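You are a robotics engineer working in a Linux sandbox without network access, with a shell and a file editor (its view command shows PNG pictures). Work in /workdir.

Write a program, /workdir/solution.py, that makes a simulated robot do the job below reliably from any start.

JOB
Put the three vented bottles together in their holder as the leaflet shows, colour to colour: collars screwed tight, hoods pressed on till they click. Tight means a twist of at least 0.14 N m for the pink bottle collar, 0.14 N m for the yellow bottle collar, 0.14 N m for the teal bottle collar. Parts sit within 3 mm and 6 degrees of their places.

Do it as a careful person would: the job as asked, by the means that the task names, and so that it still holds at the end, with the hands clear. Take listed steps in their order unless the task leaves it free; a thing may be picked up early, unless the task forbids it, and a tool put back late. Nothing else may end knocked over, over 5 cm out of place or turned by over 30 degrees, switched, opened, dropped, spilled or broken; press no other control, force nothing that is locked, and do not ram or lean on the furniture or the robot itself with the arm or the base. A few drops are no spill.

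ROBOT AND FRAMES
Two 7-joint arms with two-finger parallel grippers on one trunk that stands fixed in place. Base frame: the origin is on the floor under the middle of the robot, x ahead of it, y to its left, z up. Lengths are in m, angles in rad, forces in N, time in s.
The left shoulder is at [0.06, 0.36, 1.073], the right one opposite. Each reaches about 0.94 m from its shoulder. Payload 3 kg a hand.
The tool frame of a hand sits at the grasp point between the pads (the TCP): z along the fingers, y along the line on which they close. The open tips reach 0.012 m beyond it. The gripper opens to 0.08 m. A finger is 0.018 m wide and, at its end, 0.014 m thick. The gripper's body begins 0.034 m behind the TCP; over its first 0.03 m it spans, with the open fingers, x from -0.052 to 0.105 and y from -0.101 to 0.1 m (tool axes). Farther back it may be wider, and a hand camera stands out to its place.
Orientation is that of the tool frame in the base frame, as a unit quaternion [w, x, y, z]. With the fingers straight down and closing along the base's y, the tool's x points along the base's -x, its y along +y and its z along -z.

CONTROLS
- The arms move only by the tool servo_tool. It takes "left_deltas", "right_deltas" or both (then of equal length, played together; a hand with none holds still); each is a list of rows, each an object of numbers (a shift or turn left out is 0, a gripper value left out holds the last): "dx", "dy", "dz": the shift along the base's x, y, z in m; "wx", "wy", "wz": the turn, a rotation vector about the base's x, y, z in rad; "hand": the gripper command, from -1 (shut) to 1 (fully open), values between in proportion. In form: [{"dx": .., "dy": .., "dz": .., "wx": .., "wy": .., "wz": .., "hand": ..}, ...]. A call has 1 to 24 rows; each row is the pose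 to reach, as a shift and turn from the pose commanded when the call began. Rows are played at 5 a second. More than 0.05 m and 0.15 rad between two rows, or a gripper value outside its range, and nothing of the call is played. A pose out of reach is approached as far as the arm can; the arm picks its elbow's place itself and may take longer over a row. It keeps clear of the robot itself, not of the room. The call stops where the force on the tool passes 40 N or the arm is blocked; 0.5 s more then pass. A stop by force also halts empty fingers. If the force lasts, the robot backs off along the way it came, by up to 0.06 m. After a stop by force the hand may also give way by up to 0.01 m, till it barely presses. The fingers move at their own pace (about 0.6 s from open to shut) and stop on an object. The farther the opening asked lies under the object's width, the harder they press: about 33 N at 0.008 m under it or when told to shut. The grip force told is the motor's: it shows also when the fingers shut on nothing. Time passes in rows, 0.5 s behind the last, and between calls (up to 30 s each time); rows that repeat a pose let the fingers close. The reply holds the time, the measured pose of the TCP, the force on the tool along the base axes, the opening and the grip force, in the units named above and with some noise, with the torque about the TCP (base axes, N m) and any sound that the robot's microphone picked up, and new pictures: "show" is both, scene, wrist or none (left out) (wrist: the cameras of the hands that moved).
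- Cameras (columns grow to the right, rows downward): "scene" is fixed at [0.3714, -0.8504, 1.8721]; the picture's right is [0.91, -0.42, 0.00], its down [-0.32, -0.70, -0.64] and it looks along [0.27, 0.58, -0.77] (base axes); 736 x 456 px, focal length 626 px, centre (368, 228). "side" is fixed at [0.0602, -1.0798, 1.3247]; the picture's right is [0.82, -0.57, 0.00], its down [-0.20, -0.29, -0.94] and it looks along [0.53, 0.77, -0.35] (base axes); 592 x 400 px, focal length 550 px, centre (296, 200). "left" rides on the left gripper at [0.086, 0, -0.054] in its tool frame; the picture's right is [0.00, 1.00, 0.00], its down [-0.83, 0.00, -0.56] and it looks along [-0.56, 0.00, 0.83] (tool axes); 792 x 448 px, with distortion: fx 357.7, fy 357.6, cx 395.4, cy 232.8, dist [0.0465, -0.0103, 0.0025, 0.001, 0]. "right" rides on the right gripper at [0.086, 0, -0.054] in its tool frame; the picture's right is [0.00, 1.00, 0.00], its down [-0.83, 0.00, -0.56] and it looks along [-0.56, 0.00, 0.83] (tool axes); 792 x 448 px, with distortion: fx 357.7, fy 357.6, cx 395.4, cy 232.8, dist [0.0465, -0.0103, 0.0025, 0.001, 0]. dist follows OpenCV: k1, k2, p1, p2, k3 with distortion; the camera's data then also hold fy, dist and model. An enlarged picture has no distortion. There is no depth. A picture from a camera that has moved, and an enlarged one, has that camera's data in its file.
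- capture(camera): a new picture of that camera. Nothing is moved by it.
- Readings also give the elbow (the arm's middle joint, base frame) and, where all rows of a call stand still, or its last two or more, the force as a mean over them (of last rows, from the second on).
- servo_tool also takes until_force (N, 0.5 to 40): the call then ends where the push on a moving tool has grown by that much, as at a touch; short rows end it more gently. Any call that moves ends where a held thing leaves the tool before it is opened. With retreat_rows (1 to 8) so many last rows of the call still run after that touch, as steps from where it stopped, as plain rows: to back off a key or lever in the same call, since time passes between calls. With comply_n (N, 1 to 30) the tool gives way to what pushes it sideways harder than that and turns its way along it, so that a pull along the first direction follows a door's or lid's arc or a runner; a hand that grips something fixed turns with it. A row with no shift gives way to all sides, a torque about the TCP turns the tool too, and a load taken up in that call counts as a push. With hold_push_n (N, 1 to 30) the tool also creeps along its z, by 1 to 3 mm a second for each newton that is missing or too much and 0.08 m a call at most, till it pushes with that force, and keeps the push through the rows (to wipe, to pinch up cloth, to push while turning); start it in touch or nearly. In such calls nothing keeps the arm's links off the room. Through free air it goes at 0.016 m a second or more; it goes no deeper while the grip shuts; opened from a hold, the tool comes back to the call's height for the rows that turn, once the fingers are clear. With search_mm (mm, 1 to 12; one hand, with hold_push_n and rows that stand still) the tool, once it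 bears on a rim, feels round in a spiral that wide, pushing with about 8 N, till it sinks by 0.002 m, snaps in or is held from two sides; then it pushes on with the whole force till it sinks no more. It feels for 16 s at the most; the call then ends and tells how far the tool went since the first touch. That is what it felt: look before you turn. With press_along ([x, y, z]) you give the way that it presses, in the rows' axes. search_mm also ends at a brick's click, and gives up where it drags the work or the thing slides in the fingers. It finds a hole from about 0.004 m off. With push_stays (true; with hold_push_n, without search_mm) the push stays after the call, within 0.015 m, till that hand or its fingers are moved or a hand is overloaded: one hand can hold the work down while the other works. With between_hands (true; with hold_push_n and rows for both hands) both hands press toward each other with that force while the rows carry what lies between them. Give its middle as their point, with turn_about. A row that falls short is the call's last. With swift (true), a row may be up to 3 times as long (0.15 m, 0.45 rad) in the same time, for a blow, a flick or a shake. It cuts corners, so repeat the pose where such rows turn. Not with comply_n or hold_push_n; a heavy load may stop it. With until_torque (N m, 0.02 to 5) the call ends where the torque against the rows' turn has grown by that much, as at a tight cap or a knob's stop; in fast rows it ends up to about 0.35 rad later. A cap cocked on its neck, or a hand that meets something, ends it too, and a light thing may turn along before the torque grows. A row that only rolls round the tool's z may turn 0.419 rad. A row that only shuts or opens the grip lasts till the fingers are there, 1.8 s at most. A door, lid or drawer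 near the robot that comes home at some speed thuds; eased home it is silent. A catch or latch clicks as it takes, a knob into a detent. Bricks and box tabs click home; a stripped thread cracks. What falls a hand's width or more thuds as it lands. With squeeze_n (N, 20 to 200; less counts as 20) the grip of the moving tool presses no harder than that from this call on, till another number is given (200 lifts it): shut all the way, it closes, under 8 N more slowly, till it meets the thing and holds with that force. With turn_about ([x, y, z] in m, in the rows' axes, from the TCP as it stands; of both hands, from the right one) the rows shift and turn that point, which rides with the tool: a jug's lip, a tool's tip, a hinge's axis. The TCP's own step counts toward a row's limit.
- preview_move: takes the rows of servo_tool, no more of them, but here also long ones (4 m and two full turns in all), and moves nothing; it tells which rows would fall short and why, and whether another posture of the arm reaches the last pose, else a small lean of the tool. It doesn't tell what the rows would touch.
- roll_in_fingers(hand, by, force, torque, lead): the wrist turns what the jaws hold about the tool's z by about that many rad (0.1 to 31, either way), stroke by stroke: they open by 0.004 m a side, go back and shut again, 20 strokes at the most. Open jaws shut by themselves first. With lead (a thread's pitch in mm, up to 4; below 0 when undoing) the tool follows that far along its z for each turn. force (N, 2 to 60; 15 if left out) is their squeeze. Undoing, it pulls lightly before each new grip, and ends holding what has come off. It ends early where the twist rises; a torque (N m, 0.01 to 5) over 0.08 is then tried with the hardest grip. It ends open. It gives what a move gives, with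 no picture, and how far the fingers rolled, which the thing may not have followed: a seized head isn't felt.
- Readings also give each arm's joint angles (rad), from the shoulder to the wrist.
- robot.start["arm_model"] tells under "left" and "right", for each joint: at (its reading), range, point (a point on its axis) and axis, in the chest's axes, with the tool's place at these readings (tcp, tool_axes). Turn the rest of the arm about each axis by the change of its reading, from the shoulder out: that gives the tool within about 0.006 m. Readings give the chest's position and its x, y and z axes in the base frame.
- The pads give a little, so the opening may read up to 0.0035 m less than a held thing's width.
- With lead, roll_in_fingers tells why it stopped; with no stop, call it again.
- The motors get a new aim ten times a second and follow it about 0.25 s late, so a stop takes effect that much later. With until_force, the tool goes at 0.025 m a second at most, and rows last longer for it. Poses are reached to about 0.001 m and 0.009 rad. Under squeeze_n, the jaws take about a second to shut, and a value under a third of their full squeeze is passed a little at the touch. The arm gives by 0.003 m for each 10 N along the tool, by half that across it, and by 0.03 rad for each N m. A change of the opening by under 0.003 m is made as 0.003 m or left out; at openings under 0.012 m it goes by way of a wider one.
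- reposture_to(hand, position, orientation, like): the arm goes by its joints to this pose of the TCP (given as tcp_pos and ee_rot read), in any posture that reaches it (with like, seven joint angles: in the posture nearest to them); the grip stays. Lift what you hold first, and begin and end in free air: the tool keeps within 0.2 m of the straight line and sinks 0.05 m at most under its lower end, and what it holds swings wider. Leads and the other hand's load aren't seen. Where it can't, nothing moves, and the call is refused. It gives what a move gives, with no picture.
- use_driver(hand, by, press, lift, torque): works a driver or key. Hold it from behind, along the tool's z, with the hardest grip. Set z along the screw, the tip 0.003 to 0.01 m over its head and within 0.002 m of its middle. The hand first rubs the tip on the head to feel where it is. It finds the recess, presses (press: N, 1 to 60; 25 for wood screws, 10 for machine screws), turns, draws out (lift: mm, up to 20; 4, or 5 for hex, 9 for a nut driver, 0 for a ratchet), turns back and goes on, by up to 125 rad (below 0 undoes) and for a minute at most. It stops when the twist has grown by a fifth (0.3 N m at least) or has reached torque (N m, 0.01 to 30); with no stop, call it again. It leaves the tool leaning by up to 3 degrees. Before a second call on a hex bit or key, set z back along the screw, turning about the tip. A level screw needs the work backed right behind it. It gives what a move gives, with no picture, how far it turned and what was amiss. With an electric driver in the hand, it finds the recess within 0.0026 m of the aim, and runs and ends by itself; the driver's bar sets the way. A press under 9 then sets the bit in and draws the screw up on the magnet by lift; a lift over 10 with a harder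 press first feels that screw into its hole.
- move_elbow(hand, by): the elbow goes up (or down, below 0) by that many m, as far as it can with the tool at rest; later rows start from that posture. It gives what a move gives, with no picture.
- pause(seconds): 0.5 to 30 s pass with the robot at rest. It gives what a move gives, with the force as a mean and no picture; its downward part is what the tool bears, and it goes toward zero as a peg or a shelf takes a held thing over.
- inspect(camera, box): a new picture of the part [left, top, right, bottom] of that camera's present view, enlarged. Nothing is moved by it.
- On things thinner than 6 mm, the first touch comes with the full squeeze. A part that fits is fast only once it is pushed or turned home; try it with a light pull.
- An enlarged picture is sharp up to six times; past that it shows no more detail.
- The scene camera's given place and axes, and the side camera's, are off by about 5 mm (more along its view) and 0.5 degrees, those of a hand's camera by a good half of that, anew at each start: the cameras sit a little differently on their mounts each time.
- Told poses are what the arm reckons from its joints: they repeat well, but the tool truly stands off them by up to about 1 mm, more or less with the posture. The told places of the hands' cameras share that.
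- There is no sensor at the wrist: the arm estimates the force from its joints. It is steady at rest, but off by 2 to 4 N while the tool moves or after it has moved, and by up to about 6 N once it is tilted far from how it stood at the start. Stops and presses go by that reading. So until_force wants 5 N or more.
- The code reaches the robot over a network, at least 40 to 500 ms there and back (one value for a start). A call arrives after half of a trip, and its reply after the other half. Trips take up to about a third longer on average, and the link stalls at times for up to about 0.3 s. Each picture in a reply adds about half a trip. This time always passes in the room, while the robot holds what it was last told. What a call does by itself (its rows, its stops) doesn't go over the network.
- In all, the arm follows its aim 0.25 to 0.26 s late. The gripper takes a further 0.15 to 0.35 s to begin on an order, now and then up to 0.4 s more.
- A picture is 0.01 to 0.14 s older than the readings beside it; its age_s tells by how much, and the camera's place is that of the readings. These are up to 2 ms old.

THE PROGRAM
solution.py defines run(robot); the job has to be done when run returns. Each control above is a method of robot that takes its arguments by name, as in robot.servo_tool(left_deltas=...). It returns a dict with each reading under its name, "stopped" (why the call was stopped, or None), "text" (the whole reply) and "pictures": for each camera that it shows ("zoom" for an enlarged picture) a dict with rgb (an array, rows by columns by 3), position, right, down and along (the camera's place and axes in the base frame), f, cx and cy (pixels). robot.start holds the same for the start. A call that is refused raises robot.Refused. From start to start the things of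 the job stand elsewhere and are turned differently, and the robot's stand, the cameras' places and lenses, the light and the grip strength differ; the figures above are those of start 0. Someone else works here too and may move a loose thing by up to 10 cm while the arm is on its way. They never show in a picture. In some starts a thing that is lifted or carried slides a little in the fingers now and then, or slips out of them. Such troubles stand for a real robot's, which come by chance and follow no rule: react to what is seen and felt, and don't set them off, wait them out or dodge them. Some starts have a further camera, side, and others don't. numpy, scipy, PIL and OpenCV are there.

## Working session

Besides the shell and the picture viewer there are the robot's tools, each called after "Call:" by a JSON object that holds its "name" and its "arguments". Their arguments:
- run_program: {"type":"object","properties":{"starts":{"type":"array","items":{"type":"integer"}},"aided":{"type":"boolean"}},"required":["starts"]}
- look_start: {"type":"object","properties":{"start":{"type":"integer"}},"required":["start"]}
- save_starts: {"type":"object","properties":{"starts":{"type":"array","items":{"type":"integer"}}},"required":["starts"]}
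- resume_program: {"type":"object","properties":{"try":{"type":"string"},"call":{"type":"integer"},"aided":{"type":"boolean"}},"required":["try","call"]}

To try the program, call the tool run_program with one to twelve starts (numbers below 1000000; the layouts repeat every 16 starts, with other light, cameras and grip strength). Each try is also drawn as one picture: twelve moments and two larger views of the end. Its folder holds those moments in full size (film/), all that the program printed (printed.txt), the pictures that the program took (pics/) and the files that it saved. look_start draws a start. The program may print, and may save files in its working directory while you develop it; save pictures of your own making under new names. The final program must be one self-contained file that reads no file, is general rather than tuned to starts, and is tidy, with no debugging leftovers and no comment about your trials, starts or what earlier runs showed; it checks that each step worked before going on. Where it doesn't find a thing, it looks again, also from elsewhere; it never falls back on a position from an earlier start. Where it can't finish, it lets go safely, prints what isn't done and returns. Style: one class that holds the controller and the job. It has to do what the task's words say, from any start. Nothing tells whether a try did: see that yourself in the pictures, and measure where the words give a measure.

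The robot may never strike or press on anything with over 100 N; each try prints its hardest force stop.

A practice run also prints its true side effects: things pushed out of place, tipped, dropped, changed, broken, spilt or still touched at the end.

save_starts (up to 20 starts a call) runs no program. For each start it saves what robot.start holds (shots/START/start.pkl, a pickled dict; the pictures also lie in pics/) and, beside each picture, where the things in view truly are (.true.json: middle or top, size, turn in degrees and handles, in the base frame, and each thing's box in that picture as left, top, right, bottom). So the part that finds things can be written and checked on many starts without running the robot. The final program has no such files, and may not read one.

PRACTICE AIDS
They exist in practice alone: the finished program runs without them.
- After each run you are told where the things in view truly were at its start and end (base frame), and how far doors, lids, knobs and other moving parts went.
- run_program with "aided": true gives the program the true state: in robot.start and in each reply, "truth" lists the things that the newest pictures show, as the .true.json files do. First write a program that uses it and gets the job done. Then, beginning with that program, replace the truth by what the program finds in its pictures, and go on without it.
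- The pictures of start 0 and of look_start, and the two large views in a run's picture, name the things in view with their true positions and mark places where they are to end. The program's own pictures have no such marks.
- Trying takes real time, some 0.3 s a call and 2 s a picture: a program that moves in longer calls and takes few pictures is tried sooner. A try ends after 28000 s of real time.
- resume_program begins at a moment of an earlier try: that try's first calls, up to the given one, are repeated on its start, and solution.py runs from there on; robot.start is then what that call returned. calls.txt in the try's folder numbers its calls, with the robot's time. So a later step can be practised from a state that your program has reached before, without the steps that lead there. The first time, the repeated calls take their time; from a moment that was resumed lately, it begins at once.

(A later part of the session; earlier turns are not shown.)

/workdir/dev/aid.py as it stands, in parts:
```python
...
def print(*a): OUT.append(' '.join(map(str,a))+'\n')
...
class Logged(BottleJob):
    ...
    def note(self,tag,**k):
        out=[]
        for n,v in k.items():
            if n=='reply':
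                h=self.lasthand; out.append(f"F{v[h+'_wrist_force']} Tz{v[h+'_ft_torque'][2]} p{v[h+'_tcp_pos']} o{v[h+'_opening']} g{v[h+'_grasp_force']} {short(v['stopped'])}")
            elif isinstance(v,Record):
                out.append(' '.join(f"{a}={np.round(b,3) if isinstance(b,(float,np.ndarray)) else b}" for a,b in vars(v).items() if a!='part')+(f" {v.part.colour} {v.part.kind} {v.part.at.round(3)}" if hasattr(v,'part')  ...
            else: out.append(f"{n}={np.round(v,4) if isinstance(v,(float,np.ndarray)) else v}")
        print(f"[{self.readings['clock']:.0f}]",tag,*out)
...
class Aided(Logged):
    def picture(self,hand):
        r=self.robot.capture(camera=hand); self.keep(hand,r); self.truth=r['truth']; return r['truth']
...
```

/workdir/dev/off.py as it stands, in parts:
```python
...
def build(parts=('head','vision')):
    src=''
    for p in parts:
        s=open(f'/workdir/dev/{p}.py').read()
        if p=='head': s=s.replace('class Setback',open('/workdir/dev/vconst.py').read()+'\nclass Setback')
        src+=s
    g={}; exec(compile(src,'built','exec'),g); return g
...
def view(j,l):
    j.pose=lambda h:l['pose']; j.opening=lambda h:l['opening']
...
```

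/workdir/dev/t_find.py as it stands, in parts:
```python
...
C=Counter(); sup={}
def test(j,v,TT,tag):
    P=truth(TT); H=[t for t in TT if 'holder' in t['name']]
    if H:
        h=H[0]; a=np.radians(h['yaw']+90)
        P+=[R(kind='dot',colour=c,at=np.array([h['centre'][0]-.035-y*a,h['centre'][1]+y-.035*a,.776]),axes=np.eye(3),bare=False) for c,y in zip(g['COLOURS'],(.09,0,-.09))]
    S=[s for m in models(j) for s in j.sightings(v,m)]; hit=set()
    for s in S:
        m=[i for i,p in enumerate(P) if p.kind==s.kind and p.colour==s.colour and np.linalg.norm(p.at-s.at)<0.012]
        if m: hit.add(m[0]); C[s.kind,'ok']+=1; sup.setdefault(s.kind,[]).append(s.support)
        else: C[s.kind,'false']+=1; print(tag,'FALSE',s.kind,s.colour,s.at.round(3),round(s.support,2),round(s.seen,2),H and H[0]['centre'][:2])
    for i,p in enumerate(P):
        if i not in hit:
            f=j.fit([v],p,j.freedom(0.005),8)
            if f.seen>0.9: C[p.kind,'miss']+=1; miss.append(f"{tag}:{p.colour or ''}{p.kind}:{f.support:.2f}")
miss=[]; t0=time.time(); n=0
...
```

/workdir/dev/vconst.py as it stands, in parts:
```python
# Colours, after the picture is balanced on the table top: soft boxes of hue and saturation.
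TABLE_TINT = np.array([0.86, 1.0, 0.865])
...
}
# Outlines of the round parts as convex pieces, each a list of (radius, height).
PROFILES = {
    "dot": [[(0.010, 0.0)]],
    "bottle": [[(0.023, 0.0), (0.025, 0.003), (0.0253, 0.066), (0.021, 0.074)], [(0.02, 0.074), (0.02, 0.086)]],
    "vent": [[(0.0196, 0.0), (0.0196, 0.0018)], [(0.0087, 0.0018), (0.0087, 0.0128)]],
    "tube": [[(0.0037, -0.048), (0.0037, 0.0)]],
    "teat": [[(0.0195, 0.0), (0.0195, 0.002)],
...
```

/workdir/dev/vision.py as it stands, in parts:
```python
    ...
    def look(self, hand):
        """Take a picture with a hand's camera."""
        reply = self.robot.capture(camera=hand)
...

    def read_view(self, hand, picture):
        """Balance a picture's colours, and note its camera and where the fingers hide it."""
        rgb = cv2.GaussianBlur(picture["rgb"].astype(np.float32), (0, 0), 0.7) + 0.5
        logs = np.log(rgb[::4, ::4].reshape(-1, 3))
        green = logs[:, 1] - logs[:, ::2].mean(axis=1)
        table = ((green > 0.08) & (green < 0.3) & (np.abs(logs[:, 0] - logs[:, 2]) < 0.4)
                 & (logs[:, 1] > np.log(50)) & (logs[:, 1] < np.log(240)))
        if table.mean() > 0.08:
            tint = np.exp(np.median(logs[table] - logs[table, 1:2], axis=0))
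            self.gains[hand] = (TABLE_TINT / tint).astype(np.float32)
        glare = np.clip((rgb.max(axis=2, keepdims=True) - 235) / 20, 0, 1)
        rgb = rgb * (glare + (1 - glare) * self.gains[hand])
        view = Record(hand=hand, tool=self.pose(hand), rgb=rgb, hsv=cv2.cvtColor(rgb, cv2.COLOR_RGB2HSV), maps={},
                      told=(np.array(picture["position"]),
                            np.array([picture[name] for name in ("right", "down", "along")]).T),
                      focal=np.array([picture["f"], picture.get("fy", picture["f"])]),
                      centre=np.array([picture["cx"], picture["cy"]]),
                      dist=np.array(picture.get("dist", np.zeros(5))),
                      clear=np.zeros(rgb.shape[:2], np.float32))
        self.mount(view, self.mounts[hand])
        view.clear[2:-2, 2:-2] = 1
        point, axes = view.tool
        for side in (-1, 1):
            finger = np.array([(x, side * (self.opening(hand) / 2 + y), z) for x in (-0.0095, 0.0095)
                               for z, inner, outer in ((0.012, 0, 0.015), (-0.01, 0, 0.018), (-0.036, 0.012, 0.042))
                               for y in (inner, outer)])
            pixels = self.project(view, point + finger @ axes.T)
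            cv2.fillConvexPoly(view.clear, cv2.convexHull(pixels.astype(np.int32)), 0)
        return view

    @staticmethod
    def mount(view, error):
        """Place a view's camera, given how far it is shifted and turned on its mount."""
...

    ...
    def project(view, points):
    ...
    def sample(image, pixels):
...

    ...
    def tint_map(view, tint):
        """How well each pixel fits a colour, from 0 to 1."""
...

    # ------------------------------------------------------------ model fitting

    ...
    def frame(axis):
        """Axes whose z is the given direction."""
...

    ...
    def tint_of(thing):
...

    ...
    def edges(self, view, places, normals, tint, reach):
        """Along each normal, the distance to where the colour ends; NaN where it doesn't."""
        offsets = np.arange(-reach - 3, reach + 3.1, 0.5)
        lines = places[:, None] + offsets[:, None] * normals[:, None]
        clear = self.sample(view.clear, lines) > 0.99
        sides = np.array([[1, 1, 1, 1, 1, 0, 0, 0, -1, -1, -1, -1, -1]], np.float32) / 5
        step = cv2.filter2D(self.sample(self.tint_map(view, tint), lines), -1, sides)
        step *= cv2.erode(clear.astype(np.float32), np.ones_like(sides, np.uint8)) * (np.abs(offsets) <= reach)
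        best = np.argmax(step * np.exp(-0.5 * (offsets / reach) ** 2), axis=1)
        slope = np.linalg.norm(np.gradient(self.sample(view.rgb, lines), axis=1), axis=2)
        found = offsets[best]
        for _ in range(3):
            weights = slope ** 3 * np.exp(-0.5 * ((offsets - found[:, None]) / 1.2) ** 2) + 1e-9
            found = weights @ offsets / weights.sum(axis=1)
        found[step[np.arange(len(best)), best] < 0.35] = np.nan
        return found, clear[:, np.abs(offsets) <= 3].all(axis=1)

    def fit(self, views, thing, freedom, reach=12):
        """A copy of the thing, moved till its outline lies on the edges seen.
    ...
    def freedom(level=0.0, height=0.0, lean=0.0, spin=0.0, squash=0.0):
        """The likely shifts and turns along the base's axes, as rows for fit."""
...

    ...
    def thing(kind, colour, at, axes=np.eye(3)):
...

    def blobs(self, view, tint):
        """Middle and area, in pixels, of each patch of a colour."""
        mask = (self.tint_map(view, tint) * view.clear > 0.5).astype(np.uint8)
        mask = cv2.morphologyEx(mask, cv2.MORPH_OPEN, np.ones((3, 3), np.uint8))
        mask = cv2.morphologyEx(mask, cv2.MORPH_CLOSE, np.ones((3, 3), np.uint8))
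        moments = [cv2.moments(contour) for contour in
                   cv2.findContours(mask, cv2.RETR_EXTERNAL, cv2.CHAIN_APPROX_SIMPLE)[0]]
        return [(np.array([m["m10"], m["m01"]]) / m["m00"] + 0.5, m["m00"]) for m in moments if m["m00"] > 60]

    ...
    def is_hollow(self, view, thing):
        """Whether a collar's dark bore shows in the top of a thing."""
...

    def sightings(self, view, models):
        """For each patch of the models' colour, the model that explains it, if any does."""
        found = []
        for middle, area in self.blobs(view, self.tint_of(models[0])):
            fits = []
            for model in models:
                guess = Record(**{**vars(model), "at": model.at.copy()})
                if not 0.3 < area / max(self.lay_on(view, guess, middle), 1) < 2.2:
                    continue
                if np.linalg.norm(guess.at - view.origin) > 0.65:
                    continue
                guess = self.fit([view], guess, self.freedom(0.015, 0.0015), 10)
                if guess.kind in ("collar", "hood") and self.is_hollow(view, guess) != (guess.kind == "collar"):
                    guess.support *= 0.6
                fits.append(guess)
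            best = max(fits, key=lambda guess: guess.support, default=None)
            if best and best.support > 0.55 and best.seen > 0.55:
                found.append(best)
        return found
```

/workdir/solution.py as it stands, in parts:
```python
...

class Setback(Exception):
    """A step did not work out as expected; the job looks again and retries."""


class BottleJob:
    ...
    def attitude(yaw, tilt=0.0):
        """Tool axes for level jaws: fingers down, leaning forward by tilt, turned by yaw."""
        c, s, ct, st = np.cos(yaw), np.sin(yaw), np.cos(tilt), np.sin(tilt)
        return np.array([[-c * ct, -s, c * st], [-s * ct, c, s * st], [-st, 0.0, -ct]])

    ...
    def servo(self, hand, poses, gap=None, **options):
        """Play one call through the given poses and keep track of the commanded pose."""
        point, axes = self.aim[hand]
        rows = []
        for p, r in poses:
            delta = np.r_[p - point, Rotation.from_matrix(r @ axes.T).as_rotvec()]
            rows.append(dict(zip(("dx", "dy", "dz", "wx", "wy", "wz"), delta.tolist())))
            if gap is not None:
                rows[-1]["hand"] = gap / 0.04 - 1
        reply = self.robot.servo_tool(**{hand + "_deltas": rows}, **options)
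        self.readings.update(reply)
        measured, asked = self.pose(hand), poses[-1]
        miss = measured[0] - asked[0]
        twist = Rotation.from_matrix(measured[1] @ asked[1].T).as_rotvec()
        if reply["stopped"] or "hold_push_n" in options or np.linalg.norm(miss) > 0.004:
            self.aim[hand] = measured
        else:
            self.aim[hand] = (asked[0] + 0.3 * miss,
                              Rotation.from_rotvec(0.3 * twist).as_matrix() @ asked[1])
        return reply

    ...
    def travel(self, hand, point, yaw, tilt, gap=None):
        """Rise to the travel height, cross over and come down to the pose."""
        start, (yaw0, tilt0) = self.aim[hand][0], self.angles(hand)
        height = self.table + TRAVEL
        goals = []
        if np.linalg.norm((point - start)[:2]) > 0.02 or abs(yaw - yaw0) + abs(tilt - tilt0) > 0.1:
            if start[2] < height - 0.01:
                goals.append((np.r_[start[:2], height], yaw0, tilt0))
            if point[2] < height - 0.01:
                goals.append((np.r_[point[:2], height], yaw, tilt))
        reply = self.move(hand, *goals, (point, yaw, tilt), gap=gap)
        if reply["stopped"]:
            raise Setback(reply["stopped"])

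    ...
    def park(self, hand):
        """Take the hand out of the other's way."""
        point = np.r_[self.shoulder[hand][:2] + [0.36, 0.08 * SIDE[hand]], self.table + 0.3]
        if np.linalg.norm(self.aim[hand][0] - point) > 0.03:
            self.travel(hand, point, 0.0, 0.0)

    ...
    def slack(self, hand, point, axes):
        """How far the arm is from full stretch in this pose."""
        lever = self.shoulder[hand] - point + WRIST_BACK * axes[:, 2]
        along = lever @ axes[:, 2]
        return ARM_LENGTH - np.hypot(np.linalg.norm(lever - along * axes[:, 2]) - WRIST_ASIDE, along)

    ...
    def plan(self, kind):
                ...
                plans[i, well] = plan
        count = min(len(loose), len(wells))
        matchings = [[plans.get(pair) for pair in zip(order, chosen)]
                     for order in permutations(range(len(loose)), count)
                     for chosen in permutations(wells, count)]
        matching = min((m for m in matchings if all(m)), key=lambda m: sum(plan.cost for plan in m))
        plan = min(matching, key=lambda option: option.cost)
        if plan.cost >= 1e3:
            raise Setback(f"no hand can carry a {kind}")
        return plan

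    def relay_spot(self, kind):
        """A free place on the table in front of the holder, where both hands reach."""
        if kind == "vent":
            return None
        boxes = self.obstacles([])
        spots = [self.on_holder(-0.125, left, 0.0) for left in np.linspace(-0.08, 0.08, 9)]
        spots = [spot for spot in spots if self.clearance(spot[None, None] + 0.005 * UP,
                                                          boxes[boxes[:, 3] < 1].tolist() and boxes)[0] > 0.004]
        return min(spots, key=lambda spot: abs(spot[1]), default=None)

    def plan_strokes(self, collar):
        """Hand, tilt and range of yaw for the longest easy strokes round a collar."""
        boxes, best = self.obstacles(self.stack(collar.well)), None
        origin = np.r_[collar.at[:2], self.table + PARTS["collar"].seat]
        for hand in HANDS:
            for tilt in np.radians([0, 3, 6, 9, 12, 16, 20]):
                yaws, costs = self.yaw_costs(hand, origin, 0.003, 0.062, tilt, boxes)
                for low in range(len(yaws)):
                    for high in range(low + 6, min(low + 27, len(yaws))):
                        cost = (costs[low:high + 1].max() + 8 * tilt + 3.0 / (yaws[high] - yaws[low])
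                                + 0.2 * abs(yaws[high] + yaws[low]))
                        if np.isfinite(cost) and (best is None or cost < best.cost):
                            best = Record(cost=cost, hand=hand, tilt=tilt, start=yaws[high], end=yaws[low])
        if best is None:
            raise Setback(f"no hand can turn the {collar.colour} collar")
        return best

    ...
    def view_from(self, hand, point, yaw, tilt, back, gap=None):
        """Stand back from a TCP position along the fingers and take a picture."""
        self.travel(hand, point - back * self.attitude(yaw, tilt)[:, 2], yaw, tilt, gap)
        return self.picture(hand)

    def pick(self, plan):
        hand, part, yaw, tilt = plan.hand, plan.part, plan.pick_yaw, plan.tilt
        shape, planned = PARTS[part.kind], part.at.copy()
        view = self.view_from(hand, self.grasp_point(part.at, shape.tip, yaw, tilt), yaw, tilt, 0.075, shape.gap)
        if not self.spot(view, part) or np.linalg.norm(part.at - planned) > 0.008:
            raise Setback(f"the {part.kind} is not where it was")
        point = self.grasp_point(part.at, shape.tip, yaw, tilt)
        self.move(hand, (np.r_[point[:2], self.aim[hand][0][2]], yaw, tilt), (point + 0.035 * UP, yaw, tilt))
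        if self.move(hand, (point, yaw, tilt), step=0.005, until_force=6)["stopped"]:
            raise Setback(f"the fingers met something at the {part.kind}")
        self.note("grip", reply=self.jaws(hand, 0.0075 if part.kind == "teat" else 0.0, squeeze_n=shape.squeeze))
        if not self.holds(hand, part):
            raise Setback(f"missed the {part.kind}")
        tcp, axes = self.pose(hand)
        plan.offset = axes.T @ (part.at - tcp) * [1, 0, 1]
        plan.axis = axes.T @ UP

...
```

```bash
cd /workdir/dev; python3 - <<'EOF'
s=open('vconst.py').read()
a=s.index('# Colours'); b=s.index('# Outlines')
s=s[:a]+'''# Colours, once a picture is balanced on the table top: soft boxes of hue, saturation and
# least brightness. The boxes for GLARE catch what strong light has washed out.
TABLE_TINT = np.array([0.86, 1.0, 0.865])
LIT, GLARE, ANY_HUE = (15, 35), (215, 230), (-2, -1, 400, 401)
CREAM = ((24, 32, 58, 72), (0.08, 0.14, 0.34, 0.41), LIT)
TINTS = {
    "pink": [((305, 320, 356, 365), (0.14, 0.26, 0.7, 0.8), LIT), ((290, 305, 356, 365), (0.06, 0.12, 1, 2), GLARE)],
    "yellow": [((33, 38, 60, 68), (0.57, 0.65, 1, 2), LIT), ((40.5, 43, 60, 68), (0.33, 0.45, 1, 2), LIT),
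               ((40, 43, 62, 70), (0.22, 0.28, 1, 2), GLARE)],
    "teal": [((155, 167, 184, 191), (0.22, 0.34, 1, 2), LIT)],
    "blue": [((184, 194, 224, 232), (0.16, 0.3, 1, 2), LIT), ((170, 178, 224, 232), (0.05, 0.11, 1, 2), GLARE)],
    "cream": [CREAM],
    "pale": [CREAM, (ANY_HUE, (-2, -1, 0.14, 0.2), GLARE)],
    "table": [((72, 88, 145, 160), (0.06, 0.1, 0.24, 0.3), LIT)],
    "glass": [(ANY_HUE, (-2, -1, 0.09, 0.13), (70, 100))],
}
'''+s[b:]
open('vconst.py','w').write(s)
s=open('vision.py').read()
s=s.replace('''        glare = np.clip((rgb.max(axis=2, keepdims=True) - 235) / 20, 0, 1)
        rgb = rgb * (glare + (1 - glare) * self.gains[hand])
''','''        balanced = rgb * self.gains[hand]
        burnt = (rgb.min(axis=2) > 210) & (np.ptp(rgb, axis=2) < np.ptp(balanced, axis=2))
        rgb = np.where(burnt[..., None], rgb, balanced)
''')
a=s.index('    @staticmethod\n    def tint_map'); b=s.index('    # ------------------------------------------------------------ model fitting')
s=s[:a]+'''    def tint_maps(self, view, tint):
        """How well each pixel fits a colour, from 0 to 1; for cream also with the glare added."""
        if tint == "tray":
            return [1 - self.tint_maps(view, "table")[0]]
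        names = ("cream", "pale") if tint == "cream" else (tint,)
        hue, saturation, value = np.moveaxis(view.hsv, -1, 0)
        for name in names:
            if name not in view.maps:
                view.maps[name] = np.max(
                    [np.interp(hue, hues, (0, 1, 1, 0)) * np.interp(saturation, saturations, (0, 1, 1, 0))
                     * np.interp(value, values, (0, 1)) for hues, saturations, values in TINTS[name]],
                    axis=0).astype(np.float32)
        return [view.maps[name] for name in names]

'''+s[b:]
s=s.replace('''        step = cv2.filter2D(self.sample(self.tint_map(view, tint), lines), -1, sides)
''','''        step = np.max([cv2.filter2D(self.sample(match, lines), -1, sides)
                       for match in self.tint_maps(view, tint)], axis=0)
''')
s=s.replace('''        best = np.argmax(step * np.exp(-0.5 * (offsets / reach) ** 2), axis=1)
        slope = np.linalg.norm(np.gradient(self.sample(view.rgb, lines), axis=1), axis=2)
''','''        slope = np.linalg.norm(np.gradient(self.sample(view.rgb, lines), axis=1), axis=2)
        best = np.argmax(step * np.sqrt(slope) * np.exp(-0.5 * (offsets / reach) ** 2), axis=1)
''')
a=s.index('        mask = (self.tint_map('); b=s.index('        return [(np.array([m["m10"]')
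s=s[:a]+'''        moments = []
        for match in self.tint_maps(view, tint):
            mask = (match * view.clear > 0.5).astype(np.uint8)
            for operation in (cv2.MORPH_OPEN, cv2.MORPH_CLOSE):
                mask = cv2.morphologyEx(mask, operation, np.ones((3, 3), np.uint8))
            moments += map(cv2.moments, cv2.findContours(mask, cv2.RETR_EXTERNAL, cv2.CHAIN_APPROX_SIMPLE)[0])
'''+s[b:]
open('vision.py','w').write(s)
s=open('t_find.py').read()
s=s.replace("else: C[s.kind,'false']+=1; print","elif s.kind!='dot': C[s.kind,'false']+=1; print").replace("if f.seen>0.9: C","if f.seen>0.9 and not (p.kind=='teat' and v.origin[1]>p.at[1]+0.15): C")
open('t_find.py','w').write(s)
EOF
python3 t_find.py
```

```text
0l FALSE vent None [ 0.852 -0.194  0.797] 0.86 0.81 [0.782, 0.043]
5l FALSE teat None [ 0.666 -0.231  0.744] 0.57 0.62 [0.57, 0.043]
11r FALSE vent None [ 0.592 -0.259  0.797] 0.65 1.0 [0.641, 0.113]
11r FALSE teat None [ 0.534 -0.261  0.744] 0.6 1.0 [0.641, 0.113]
11r FALSE teat None [ 0.534 -0.261  0.744] 0.6 1.0 [0.641, 0.113]
5/8 FALSE vent None [ 0.531 -0.329  0.797] 0.88 1.0 [0.57, 0.043]
5/8 FALSE teat None [ 0.457 -0.337  0.744] 0.62 1.0 [0.57, 0.043]
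5/8 FALSE teat None [ 0.457 -0.337  0.744] 0.62 1.0 [0.57, 0.043]
[(('bottle', 'miss'), 7), (('bottle', 'ok'), 86), (('collar', 'miss'), 5), (('collar', 'ok'), 101), (('dot', 'miss'), 2), (('dot', 'ok'), 153), (('hood', 'miss'), 1), (('hood', 'ok'), 81), (('teat', 'false'), 5), (('teat', 'ok'), 174), (('vent', 'false'), 3), (('vent', 'miss'), 9), (('vent', 'ok'), 134)]
0r:pinkdot:1.00 4l:pinkcollar:1.00 5l:yellowbottle:0.48 13l:vent:0.40 13r:vent:0.09 13r:vent:0.18 1/0:pinkcollar:0.98 1/8:pinkdot:1.00 1/9:yellowbottle:0.82 12/0:vent:0.97 12/1:pinkcollar:0.93 2/1:pinkcollar:1.00 2/9:yellowbottle:0.78 5/0:yellowbottle:0.53 5/0:tealbottle:0.00 10/8:yellowbottle:0.85 10/9:pinkhood:0.63 13/0:vent:0.00 13/0:vent:0.16 13/0:vent:0.94 13/1:vent:0.00 13/1:vent:0.33 13/1:pinkcollar:0.96 13/9:yellowbottle:0.78
{'bottle': [0.64, 0.74], 'dot': [1.0, 1.0], 'hood': [0.76, 1.0], 'vent': [0.95, 1.0], 'collar': [0.74, 0.91], 'teat': [0.88, 0.97]} 0.41300434271494546
```

```bash
cd /workdir/dev; mkdir -p old; cp head.py motion.py plan.py skills.py aid.py old/; 
sed -i 's/((170, 178, 224, 232), (0.05, 0.11, 1, 2), GLARE)/((174, 180, 224, 232), (0.05, 0.11, 0.3, 0.36), GLARE)/' vconst.py
cat > head.py <<'EOF'
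"""Assemble three vented bottles in their holder, in the order of the leaflet."""
from functools import cache
from itertools import permutations, product
from types import SimpleNamespace as Record

import cv2
import numpy as np
from scipy.optimize import least_squares
from scipy.spatial.transform import Rotation

HANDS = ("left", "right")
SIDE = {"left": 1.0, "right": -1.0}
COLOURS = ("pink", "yellow", "teal")
STEPS = ("bottle", "vent", "teat", "collar", "hood")
UP = np.array([0.0, 0.0, 1.0])

# The arm: shoulder to wrist at full stretch, and the wrist's offsets from the TCP.
ARM_LENGTH, WRIST_BACK, WRIST_ASIDE = 0.719, 0.207, 0.088
# Turn of the hand from the line shoulder-TCP that the last joint allows with a margin.
YAW_RANGE = {"left": (-3.3, 1.6), "right": (-1.6, 3.3)}
TILTS = np.radians([0, 5, 10, -10, 15, 20, -20, 25, 30, -30, 35, 40, -40, 45, -45, 50, -50, 55, -55, 60, -60])
# A hand's camera in tool axes, and the direction in which it sees best past the fingers.
CAMERA_AT, CAMERA_AIM = np.array([0.086, 0.0, -0.054]), np.array([-0.47, 0.0, 0.883])

# Furniture of the job; heights count from the table top.
TABLE = 0.74
HOLDER_SIZE, HOLDER_TOP = (0.105, 0.275), 0.036
WELL_PITCH, WELL_BACK, DOT_FRONT = 0.09, 0.012, 0.035
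TRAYS = ((("vent", "teat", "collar"), (0.268, 0.238)), (("bottle", "hood"), (0.268, 0.198)))
TRAY_FLOOR, TRAY_RIM = 0.004, 0.014
RACK_SIZE, RACK_ASIDE, RACK_TOP, RACK_PLATE = (0.25, 0.056), 0.075, 0.057, 0.004
LEAFLET_BACK, LEAFLET_WIDTH = 0.14, 0.46
TRAVEL = 0.195

# Each part is round; its origin is the middle of the face that it rests on.
# seat: height of the origin in the holder; entry: way down over what is there already;
# bulk: stacked cylinders (radius, bottom, top); grip: height of the pads' contact;
# gap: jaw opening to approach with; held: openings that mean it is in the jaws;
# rests: leans, in degrees, at which it can lie when it has fallen over.
PARTS = {
    "bottle": Record(seat=0.008, entry=0.028, bulk=((0.026, 0.0, 0.074), (0.02, 0.074, 0.086)), grip=0.080,
                     gap=0.058, held=(0.035, 0.043), squeeze=30, rests=(90,)),
    "vent": Record(seat=0.094, entry=0.048, bulk=((0.004, -0.048, 0.0), (0.0196, 0.0, 0.002), (0.009, 0.0, 0.0135)),
                   grip=0.011, gap=0.034, held=(0.014, 0.021), squeeze=25, rests=(72, 135, 180)),
    "teat": Record(seat=0.096, entry=0.014, bulk=((0.0195, 0.0, 0.003), (0.016, 0.0, 0.018), (0.006, 0.0, 0.034)),
                   grip=0.029, gap=0.028, held=(0.003, 0.013), squeeze=20, rests=(115, 180)),
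    "collar": Record(seat=0.089, entry=0.041, bulk=((0.0255, 0.0, 0.021),), grip=0.010,
                     gap=0.062, held=(0.046, 0.054), squeeze=30, rests=(90, 180)),
    "hood": Record(seat=0.1025, entry=0.028, bulk=((0.025, 0.0, 0.036),), grip=0.012,
                   gap=0.063, held=(0.043, 0.053), squeeze=20, rests=(90, 180)),
}
COLLAR_TRAVEL = 0.004


class Setback(Exception):
    """A step did not work out as expected; the job looks again and retries."""


class BottleJob:
    """The robot's controller and the job."""

    def __init__(self, robot):
        self.robot = robot
        self.readings = dict(robot.start)
        self.aim = {hand: self.pose(hand) for hand in HANDS}
        self.shoulder = {hand: np.array(robot.start["arm_model"][hand]["point"][0])
                         + robot.start["chest position"] for hand in HANDS}
        self.gains = {hand: np.ones(3, np.float32) for hand in HANDS}
        self.mounts = {hand: np.zeros(6) for hand in HANDS}
        self.clicked = False
        self.holder = None
        self.slots = {}
        self.trays = []
        self.rack = None
        self.parts = []

EOF
cat > motion.py <<'EOF'
    # ------------------------------------------------------------------ motion

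    @staticmethod
    def attitude(yaw, tilt=0.0):
        """Tool axes for level jaws: fingers down, leaning forward by tilt, turned by yaw."""
        c, s, ct, st = np.cos(yaw), np.sin(yaw), np.cos(tilt), np.sin(tilt)
        return np.array([[-c * ct, -s, c * st], [-s * ct, c, s * st], [-st, 0.0, -ct]])

    def pose(self, hand):
        w, x, y, z = self.readings[hand + "_ee_rot"]
        return np.array(self.readings[hand + "_tcp_pos"]), Rotation.from_quat([x, y, z, w]).as_matrix()

    def opening(self, hand):
        return self.readings[hand + "_opening"]

    def bearing(self, hand, point):
        return np.arctan2(point[1] - self.shoulder[hand][1], point[0] - self.shoulder[hand][0])

    def unwind(self, hand, point, yaw):
        """The same yaw, counted so that it lies in the last joint's range."""
        middle = self.bearing(hand, point) + np.mean(YAW_RANGE[hand])
        return middle + (yaw - middle + np.pi) % (2 * np.pi) - np.pi

    def angles(self, hand):
        """Yaw and tilt of the commanded pose."""
        point, axes = self.aim[hand]
        return self.unwind(hand, point, np.arctan2(-axes[0, 1], axes[1, 1])), np.arctan2(-axes[2, 0], -axes[2, 2])

    def rows(self, hand, poses):
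        point, axes = self.aim[hand]
        deltas = [np.r_[p - point, Rotation.from_matrix(r @ axes.T).as_rotvec()] for p, r in poses]
        return [dict(zip(("dx", "dy", "dz", "wx", "wy", "wz"), delta.tolist())) for delta in deltas]

    def servo(self, hand, poses, gap=None, **options):
        """Play one call through the given poses and keep track of the commanded pose."""
        rows = self.rows(hand, poses)
        if gap is not None:
            rows = [dict(row, hand=gap / 0.04 - 1) for row in rows]
        reply = self.robot.servo_tool(**{hand + "_deltas": rows}, **options)
        self.readings.update(reply)
        self.clicked |= "snap" in reply["text"]
        measured, asked = self.pose(hand), poses[-1]
        miss = measured[0] - asked[0]
        twist = Rotation.from_matrix(measured[1] @ asked[1].T).as_rotvec()
        if reply["stopped"] or "hold_push_n" in options or np.linalg.norm(np.r_[miss, twist / 8]) > 0.004:
            self.aim[hand] = measured
        else:
            self.aim[hand] = asked[0] + 0.3 * miss, Rotation.from_rotvec(0.3 * twist).as_matrix() @ asked[1]
        return reply

    def move(self, hand, *goals, gap=None, step=0.04, **options):
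        """Go in straight lines through goals (point, yaw, tilt); returns why it stopped, if it did."""
        here = np.r_[self.aim[hand][0], self.angles(hand), 0.0]
        here[5] = np.arcsin(self.aim[hand][1][2, 1])
        poses = []
        for point, yaw, tilt in goals:
            there = np.r_[point, yaw, tilt, 0.0]
            count = int(max(np.linalg.norm((there - here)[:3]) / step, np.abs(there - here)[3:].sum() / 0.14)) + 1
            for x, y, z, turn, lean, roll in np.linspace(here, there, count + 1)[1:]:
                rolled = Rotation.from_rotvec(roll * np.array([np.cos(turn), np.sin(turn), 0.0])).as_matrix()
                poses.append((np.array([x, y, z]), rolled @ self.attitude(turn, lean)))
            here = there
        for first in range(0, len(poses), 24):
            stopped = self.servo(hand, poses[first:first + 24], gap, **options)["stopped"]
            if stopped:
                return stopped
        return None

    def shift(self, hand, by, **options):
        return self.move(hand, (self.aim[hand][0] + by, *self.angles(hand)), **options)

    def travel(self, hand, point, yaw, tilt, gap=None):
        """Rise to the travel height, cross over and come down to the pose."""
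        start, (yaw0, tilt0) = self.aim[hand][0], self.angles(hand)
        height = TABLE + TRAVEL + 0.07 * max(abs(tilt) - 0.3, abs(tilt0) - 0.3, 0)
        goals = []
        if np.linalg.norm((point - start)[:2]) > 0.02 or abs(yaw - yaw0) + abs(tilt - tilt0) > 0.1:
            if start[2] < height - 0.01:
                goals.append((np.r_[start[:2], height], yaw0, tilt0))
            if point[2] < height - 0.01:
                goals.append((np.r_[point[:2], height], yaw, tilt))
        stopped = self.move(hand, *goals, (point, yaw, tilt), gap=gap)
        if stopped:
            raise Setback(stopped)

    def jaws(self, hand, gap, **options):
        return self.servo(hand, [self.aim[hand]], gap, **options)

    def park(self, hand):
        """Take the hand out of the other's way."""
        point = np.r_[self.shoulder[hand][:2] + [0.36, 0.08 * SIDE[hand]], TABLE + 0.3]
        if np.linalg.norm(self.aim[hand][0] - point) > 0.03:
            self.travel(hand, point, 0.0, 0.0)

    def take_turn(self, hand):
        self.park(HANDS[1 - HANDS.index(hand)])

EOF
cat > survey.py <<'EOF'
    # ------------------------------------------------------------ finding things

    def view_of(self, hand, target, distance, yaw=0.0, tilt=-0.1, lowest=TRAVEL):
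        """Take a picture of a point from about that distance, or as near as the arm can come."""
        axes = self.attitude(yaw, tilt)
        point = target - axes @ (CAMERA_AT + distance * CAMERA_AIM)
        point[0], point[2] = max(point[0], 0.33), max(point[2], TABLE + lowest)
        while self.slack(hand, point, axes) < 0.02:
            point[:2] += 0.01 * (self.shoulder[hand] - point)[:2]
        self.take_turn(hand)
        self.travel(hand, point, yaw, tilt, 0.08)
        return self.look(hand)

    def on_holder(self, back, left, height, holder=None):
        """A point given in the holder's own axes."""
        x, y, yaw = self.holder if holder is None else holder
        c, s = np.cos(yaw), np.sin(yaw)
        return np.array([x + c * back - s * left, y + s * back + c * left, TABLE + height])

    def dot(self, colour, holder=None):
        return self.on_holder(-DOT_FRONT, self.slots[colour], HOLDER_TOP, holder)

    def seat(self, kind, well):
        return self.on_holder(WELL_BACK, self.slots[well], PARTS[kind].seat)

    def spot_holder(self, view):
        """Find the holder by its row of three dots; says whether it is in this view."""
        dots = [self.sightings(view, [self.thing("dot", colour, (TABLE + HOLDER_TOP) * UP)]) for colour in COLOURS]
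        for row in product(*dots):
            right, middle, left = sorted(row, key=lambda dot: dot.at[1])
            line = left.at - right.at
            if (abs(np.linalg.norm(line) - 2 * WELL_PITCH) < 0.012
                    and np.linalg.norm((left.at + right.at) / 2 - middle.at) < 0.006):
                yaw = np.arctan2(-line[0], line[1])
                self.holder = np.r_[middle.at[:2] + DOT_FRONT * np.array([np.cos(yaw), np.sin(yaw)]), yaw]
                self.slots = {left.colour: WELL_PITCH, middle.colour: 0.0, right.colour: -WELL_PITCH}
                return True
        return False

    def find_holder(self):
        for x, y in ((0.68, 0.05), (0.8, 0.0), (0.55, 0.0), (0.68, -0.2), (0.68, 0.25)):
            for hand in HANDS:
                if self.spot_holder(self.view_of(hand, np.array([x, y, TABLE]), 0.4)):
                    return
        raise Setback("the holder is not to be seen")

    def dots_in(self, view, reach=12):
        """The holder's dots that show whole in a view, near where they are expected."""
        fits = [self.fit([view], self.thing("dot", colour, self.dot(colour)), self.freedom(0.01), reach)
                for colour in COLOURS]
        return [dot for dot in fits if dot.seen > 0.9 and dot.support > 0.7]

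    def track_holder(self, view):
        """Bring the holder's place up to date from a view; says whether that worked."""
        dots = self.dots_in(view)
        if len(dots) < 2:
            return self.spot_holder(view)

        def misses(holder):
            return np.concatenate([(self.dot(dot.colour, holder) - dot.at)[:2] for dot in dots])

        self.holder = least_squares(misses, self.holder).x
        return True

    def calibrate(self, hand):
        """Find how a hand's camera sits on its mount, from the dots seen in several poses."""
        target, marks = self.on_holder(-DOT_FRONT, 0, HOLDER_TOP), []
        across = 0.7 * self.bearing(hand, target)
        for distance, yaw, tilt in ((0.3, 0, 0), (0.17, 0, 0), (0.2, across - 1.1, 0), (0.2, across + 1.1, 0),
                                    (0.2, 0, -0.45), (0.23, 0, 0.35)):
            view = self.view_of(hand, target, distance, yaw, tilt, lowest=0.13)
            marks += [(view, dot.colour, self.project(view, dot.at)) for dot in self.dots_in(view, 16)]

        def misses(state):
            pixels = []
            for view, colour, pixel in marks:
                self.mount(view, state[:6])
                pixels += list(self.project(view, self.dot(colour, state[6:9]) + state[9] * UP) - pixel)
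            return np.r_[pixels, 200 * state[:3], 150 * state[3:6], 1200 * state[9]]

        result = least_squares(misses, np.r_[np.zeros(6), self.holder, 0.0], x_scale=0.003, loss="soft_l1")
        if len(marks) < 11 or np.percentile(np.abs(result.fun), 85) > 1.2:
            return False
        self.mounts[hand], self.holder = result.x[:6], result.x[6:9]
        return True

    def ground(self, point):
        """Height of the tray floor or table top at a place."""
        inside = any((np.abs((point - tray.at) @ tray.axes)[:2] < np.divide(tray.size, 2)).all()
                     for tray in self.trays)
        return TABLE + TRAY_FLOOR * (inside or not self.trays)

    def models(self, kind, colour, fallen=False):
        """The ways a part can stand or, once fallen, lie."""
        if not fallen:
            return [self.thing(kind, colour, (TABLE + (RACK_TOP if kind == "vent" else TRAY_FLOOR)) * UP)]
        models = [self.thing(kind, colour, (TABLE + top) * UP) for top in (HOLDER_TOP, RACK_TOP) if kind != "vent"]
        for lean in np.radians(PARTS[kind].rests):
            for heading in np.linspace(0, 2 * np.pi, 12 if lean < 3 else 1, endpoint=False):
                axis = np.array([np.cos(heading) * np.sin(lean), np.sin(heading) * np.sin(lean), np.cos(lean)])
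                model = self.thing(kind, colour, np.zeros(3), self.frame(axis))
                model.at[2], model.bare = TABLE + TRAY_FLOOR / 2 + self.depth(model), True
                models.append(model)
        return models

    @staticmethod
    def depth(part):
        """How far a part reaches below its origin."""
        upright = part.axes[2, 2] / np.linalg.norm(part.axes[:, 2])
        pieces = PROFILES[part.kind] + (PROFILES["tube"] if part.kind == "vent" else [])
        return max(r * np.sqrt(max(1 - upright ** 2, 0)) - z * upright for piece in pieces for r, z in piece)

    @staticmethod
    def lean(part):
        return np.arctan2(np.hypot(*part.axes[:2, 2]), part.axes[2, 2])

    def on_leaflet(self, point):
        back, left = (point[:2] - self.holder[:2]) @ self.attitude(self.holder[2])[:2, :2] * (-1, 1)
        return back > LEAFLET_BACK and abs(left) < LEAFLET_WIDTH

    def standing_parts(self, view):
        """All the parts that a view shows upright on the table or in the rack."""
        groups = [sum((self.models(kind, colour) for kind in ("bottle", "collar", "hood")), []) for colour in COLOURS]
        groups += [self.models("vent", None), self.models("teat", None)]
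        found, kept = [part for models in groups for part in self.sightings(view, models)], []
        for part in sorted(found, key=lambda part: -part.support):
            part.pixel = self.project(view, part.at + (0.058 if part.kind == "bottle" else 0.01) * UP)
            if not self.on_leaflet(part.at) and all(np.linalg.norm(part.pixel - other.pixel) > 12 for other in kept):
                kept.append(part)
        return kept

    def find_parts(self):
        """Look over both trays, from more places while something is missing."""
        views, sightings = [], []
        tour = [("left", 0.29, 0.38, 0.0), ("left", 0.2, 0.38, 0.3), ("right", -0.3, 0.38, 0.0),
                ("right", -0.33, 0.33, 0.4), ("right", -0.26, 0.28, -0.3), ("left", 0.3, 0.3, -0.5),
                ("left", 0.0, 0.42, 0.0), ("left", 0.42, 0.42, 0.0), ("right", -0.45, 0.42, 0.0),
                ("right", -0.25, 0.26, 1.2), ("right", -0.25, 0.26, -1.0)]
        for hand, left, distance, yaw in tour:
            views.append(self.view_of(hand, self.on_holder(-0.03, left, 0.02), distance, yaw))
            sightings += self.standing_parts(views[-1])
            self.parts = []
            for part in sorted(sightings, key=lambda part: -sum(
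                    other.support * other.seen for other in sightings
                    if other.kind == part.kind and np.linalg.norm(other.at - part.at) < 0.015) - part.support):
                twins = [other for other in self.parts if (other.kind, other.colour) == (part.kind, part.colour)]
                if (len(twins) < (1 if part.colour else 3)
                        and all(np.linalg.norm(other.at - part.at) > 0.03 for other in self.parts)):
                    self.parts.append(part)
            if len(views) >= 4 and len(self.parts) == 3 * len(STEPS):
                break
        self.find_trays(views)

    def find_trays(self, views):
        """Fit the trays round their parts; the rack stands on the side of its vent tubes."""
        trays = []
        for kinds, size in TRAYS:
            places = [part.at for part in self.parts if part.kind in kinds]
            if not places:
                raise Setback("a tray's parts are not to be seen")
            tray = self.thing("tray", None, np.r_[np.mean(places, axis=0)[:2], TABLE],
                              Rotation.from_rotvec(self.holder[2] * UP).as_matrix())
            tray.size = size
            for reach in (30, 8):
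                tray = self.fit(views, tray, self.freedom(0.02, spin=0.1), reach)
            trays.append(tray)
        self.trays = trays
        across = trays[0].axes[:, 1]
        side = sum((part.at - trays[0].at) @ across for part in self.parts if part.kind == "vent")
        self.rack = Record(at=trays[0].at + np.copysign(RACK_ASIDE, side) * across, axes=trays[0].axes)

    def survey(self):
        self.find_holder()
        for hand in HANDS:
            for _ in range(3):
                if self.calibrate(hand):
                    break
                self.find_holder()
            else:
                raise Setback(f"the {hand} camera can't be calibrated")
        self.find_parts()

    def spot(self, view, part, reach=12):
        """Refine a loose part's place from a close view; says whether it is there."""
        if self.lean(part) > 0.05:
            found = self.fit([view], part, self.freedom(0.005, 0.001, 0.03, 0.1), reach)
        else:
            found = self.fit([view], part, self.freedom(0.005), reach)
            if found.at[2] < TABLE + 0.01 and found.at[2] != self.ground(found.at):
                found.at[2] = self.ground(found.at)
                found = self.fit([view], found, self.freedom(0.005), 8)
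        if found.support < 0.5 or found.seen < 0.5:
            return False
        part.at, part.axes = found.at, found.axes
        return True

    def pick_out(self, view, part):
        """Search a whole view for a part that is no longer where it was."""
        others = [other for other in self.parts if other is not part and self.tint_of(other) == self.tint_of(part)]
        known = [self.project(view, other.at + PARTS[other.kind].bulk[0][2] * 0.7 * other.axes[:, 2])
                 for other in others] + [self.project(view, self.dot(colour)) for colour in COLOURS]
        for fallen in (False, True):
            models = self.models(part.kind, part.colour) + (self.models(part.kind, part.colour, True) if fallen else [])
            found = [guess for guess in self.sightings(view, models, known) if not self.on_leaflet(guess.at)
                     and guess.support > (0.75 if part.kind != "bottle" and not fallen else 0.55)]
            if found:
                best = max(found, key=lambda guess: guess.support)
                part.at, part.axes, part.bare = best.at, best.axes, best.bare
                return True
        return False

    def relocate(self, part):
        """Look for a part round its last known place, then all over the table."""
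        last = np.r_[part.at[:2], TABLE + 0.02]
        places = [(last, 0.3, 0.0), (last, 0.28, 0.9), (last, 0.28, -0.9)]
        places += [(self.on_holder(back, left, 0.02), 0.4, yaw) for back, yaw in ((-0.04, 0.0), (0.04, 0.6))
                   for left in np.array([1, 0, -1]) * np.copysign(0.3, last[1])]
        for target, distance, yaw in places:
            view = self.view_of("left" if target[1] > 0 else "right", target, distance, yaw)
            self.track_holder(view)
            if self.pick_out(view, part):
                return True
        return False

EOF
python3 - <<'EOF'
s=open('vision.py').read()
s=s.replace('''    def sightings(self, view, models):
        """For each patch of the models' colour, the model that explains it, if any does."""
        found = []
        for middle, area in self.blobs(view, self.tint_of(models[0])):
            fits = []
''','''    def sightings(self, view, models, known=()):
        """For each patch of the models' colour away from known pixels, the model that explains it."""
        found = []
        for middle, area in self.blobs(view, self.tint_of(models[0])):
            if any(np.linalg.norm(pixel - middle) < 0.45 * np.sqrt(area) for pixel in known):
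                continue
            fits = []
''')
s=s.replace('''                guess = self.fit([view], guess, self.freedom(0.015, 0.0015), 10)
                if guess.kind in ("collar", "hood") and self.is_hollow(view, guess) != (guess.kind == "collar"):
''','''                guess = self.fit([view], guess, self.freedom(0.015, 0.0015, spin=0.3 * model.bare), 10)
                if (guess.kind in ("collar", "hood") and not model.bare
                        and self.is_hollow(view, guess) != (guess.kind == "collar")):
''')
open('vision.py','w').write(s)
EOF
cat > plan.py <<'EOF'
    # ---------------------------------------------------------------- planning

    def stack(self, well):
        return [part for part in self.parts if part.well == well]

    def obstacles(self, skip=()):
        """All that stands about, as rounded boxes: x, y, yaw, half sizes, radius, bottom, top."""
        def box(frame, along, across, half_x, half_y, bottom, top):
            x, y, _ = frame.at + frame.axes @ (along, across, 0)
            return x, y, np.arctan2(frame.axes[1, 0], frame.axes[0, 0]), half_x, half_y, 0, TABLE + bottom, TABLE + top

        holder = Record(at=self.on_holder(0, 0, 0), axes=Rotation.from_rotvec(self.holder[2] * UP).as_matrix())
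        boxes = [box(holder, 0, 0, 2, 2, -1, 0), box(holder, 0, 0, *np.divide(HOLDER_SIZE, 2), -1, HOLDER_TOP)]
        boxes += [box(holder, LEAFLET_BACK + 0.15 + 0.03 * step, 0, 0.15, LEAFLET_WIDTH / 2, -1, 0.05 * step + 0.05)
                  for step in range(6)]
        for tray in self.trays:
            x, y = np.divide(tray.size, 2)
            boxes.append(box(tray, 0, 0, x, y, -1, TRAY_FLOOR - 0.002))
            for side in (-1, 1):
                boxes += [box(tray, side * (x - 0.003), 0, 0.003, y, -1, TRAY_RIM),
                          box(tray, 0, side * (y - 0.003), x, 0.003, -1, TRAY_RIM)]
        x, y = np.divide(RACK_SIZE, 2)
        boxes.append(box(self.rack, 0, 0, x, y, RACK_TOP - RACK_PLATE, RACK_TOP))
        boxes += [box(self.rack, side * (x - 0.003), 0, 0.003, y, -1, RACK_TOP) for side in (-1, 1)]
        for part in self.parts:
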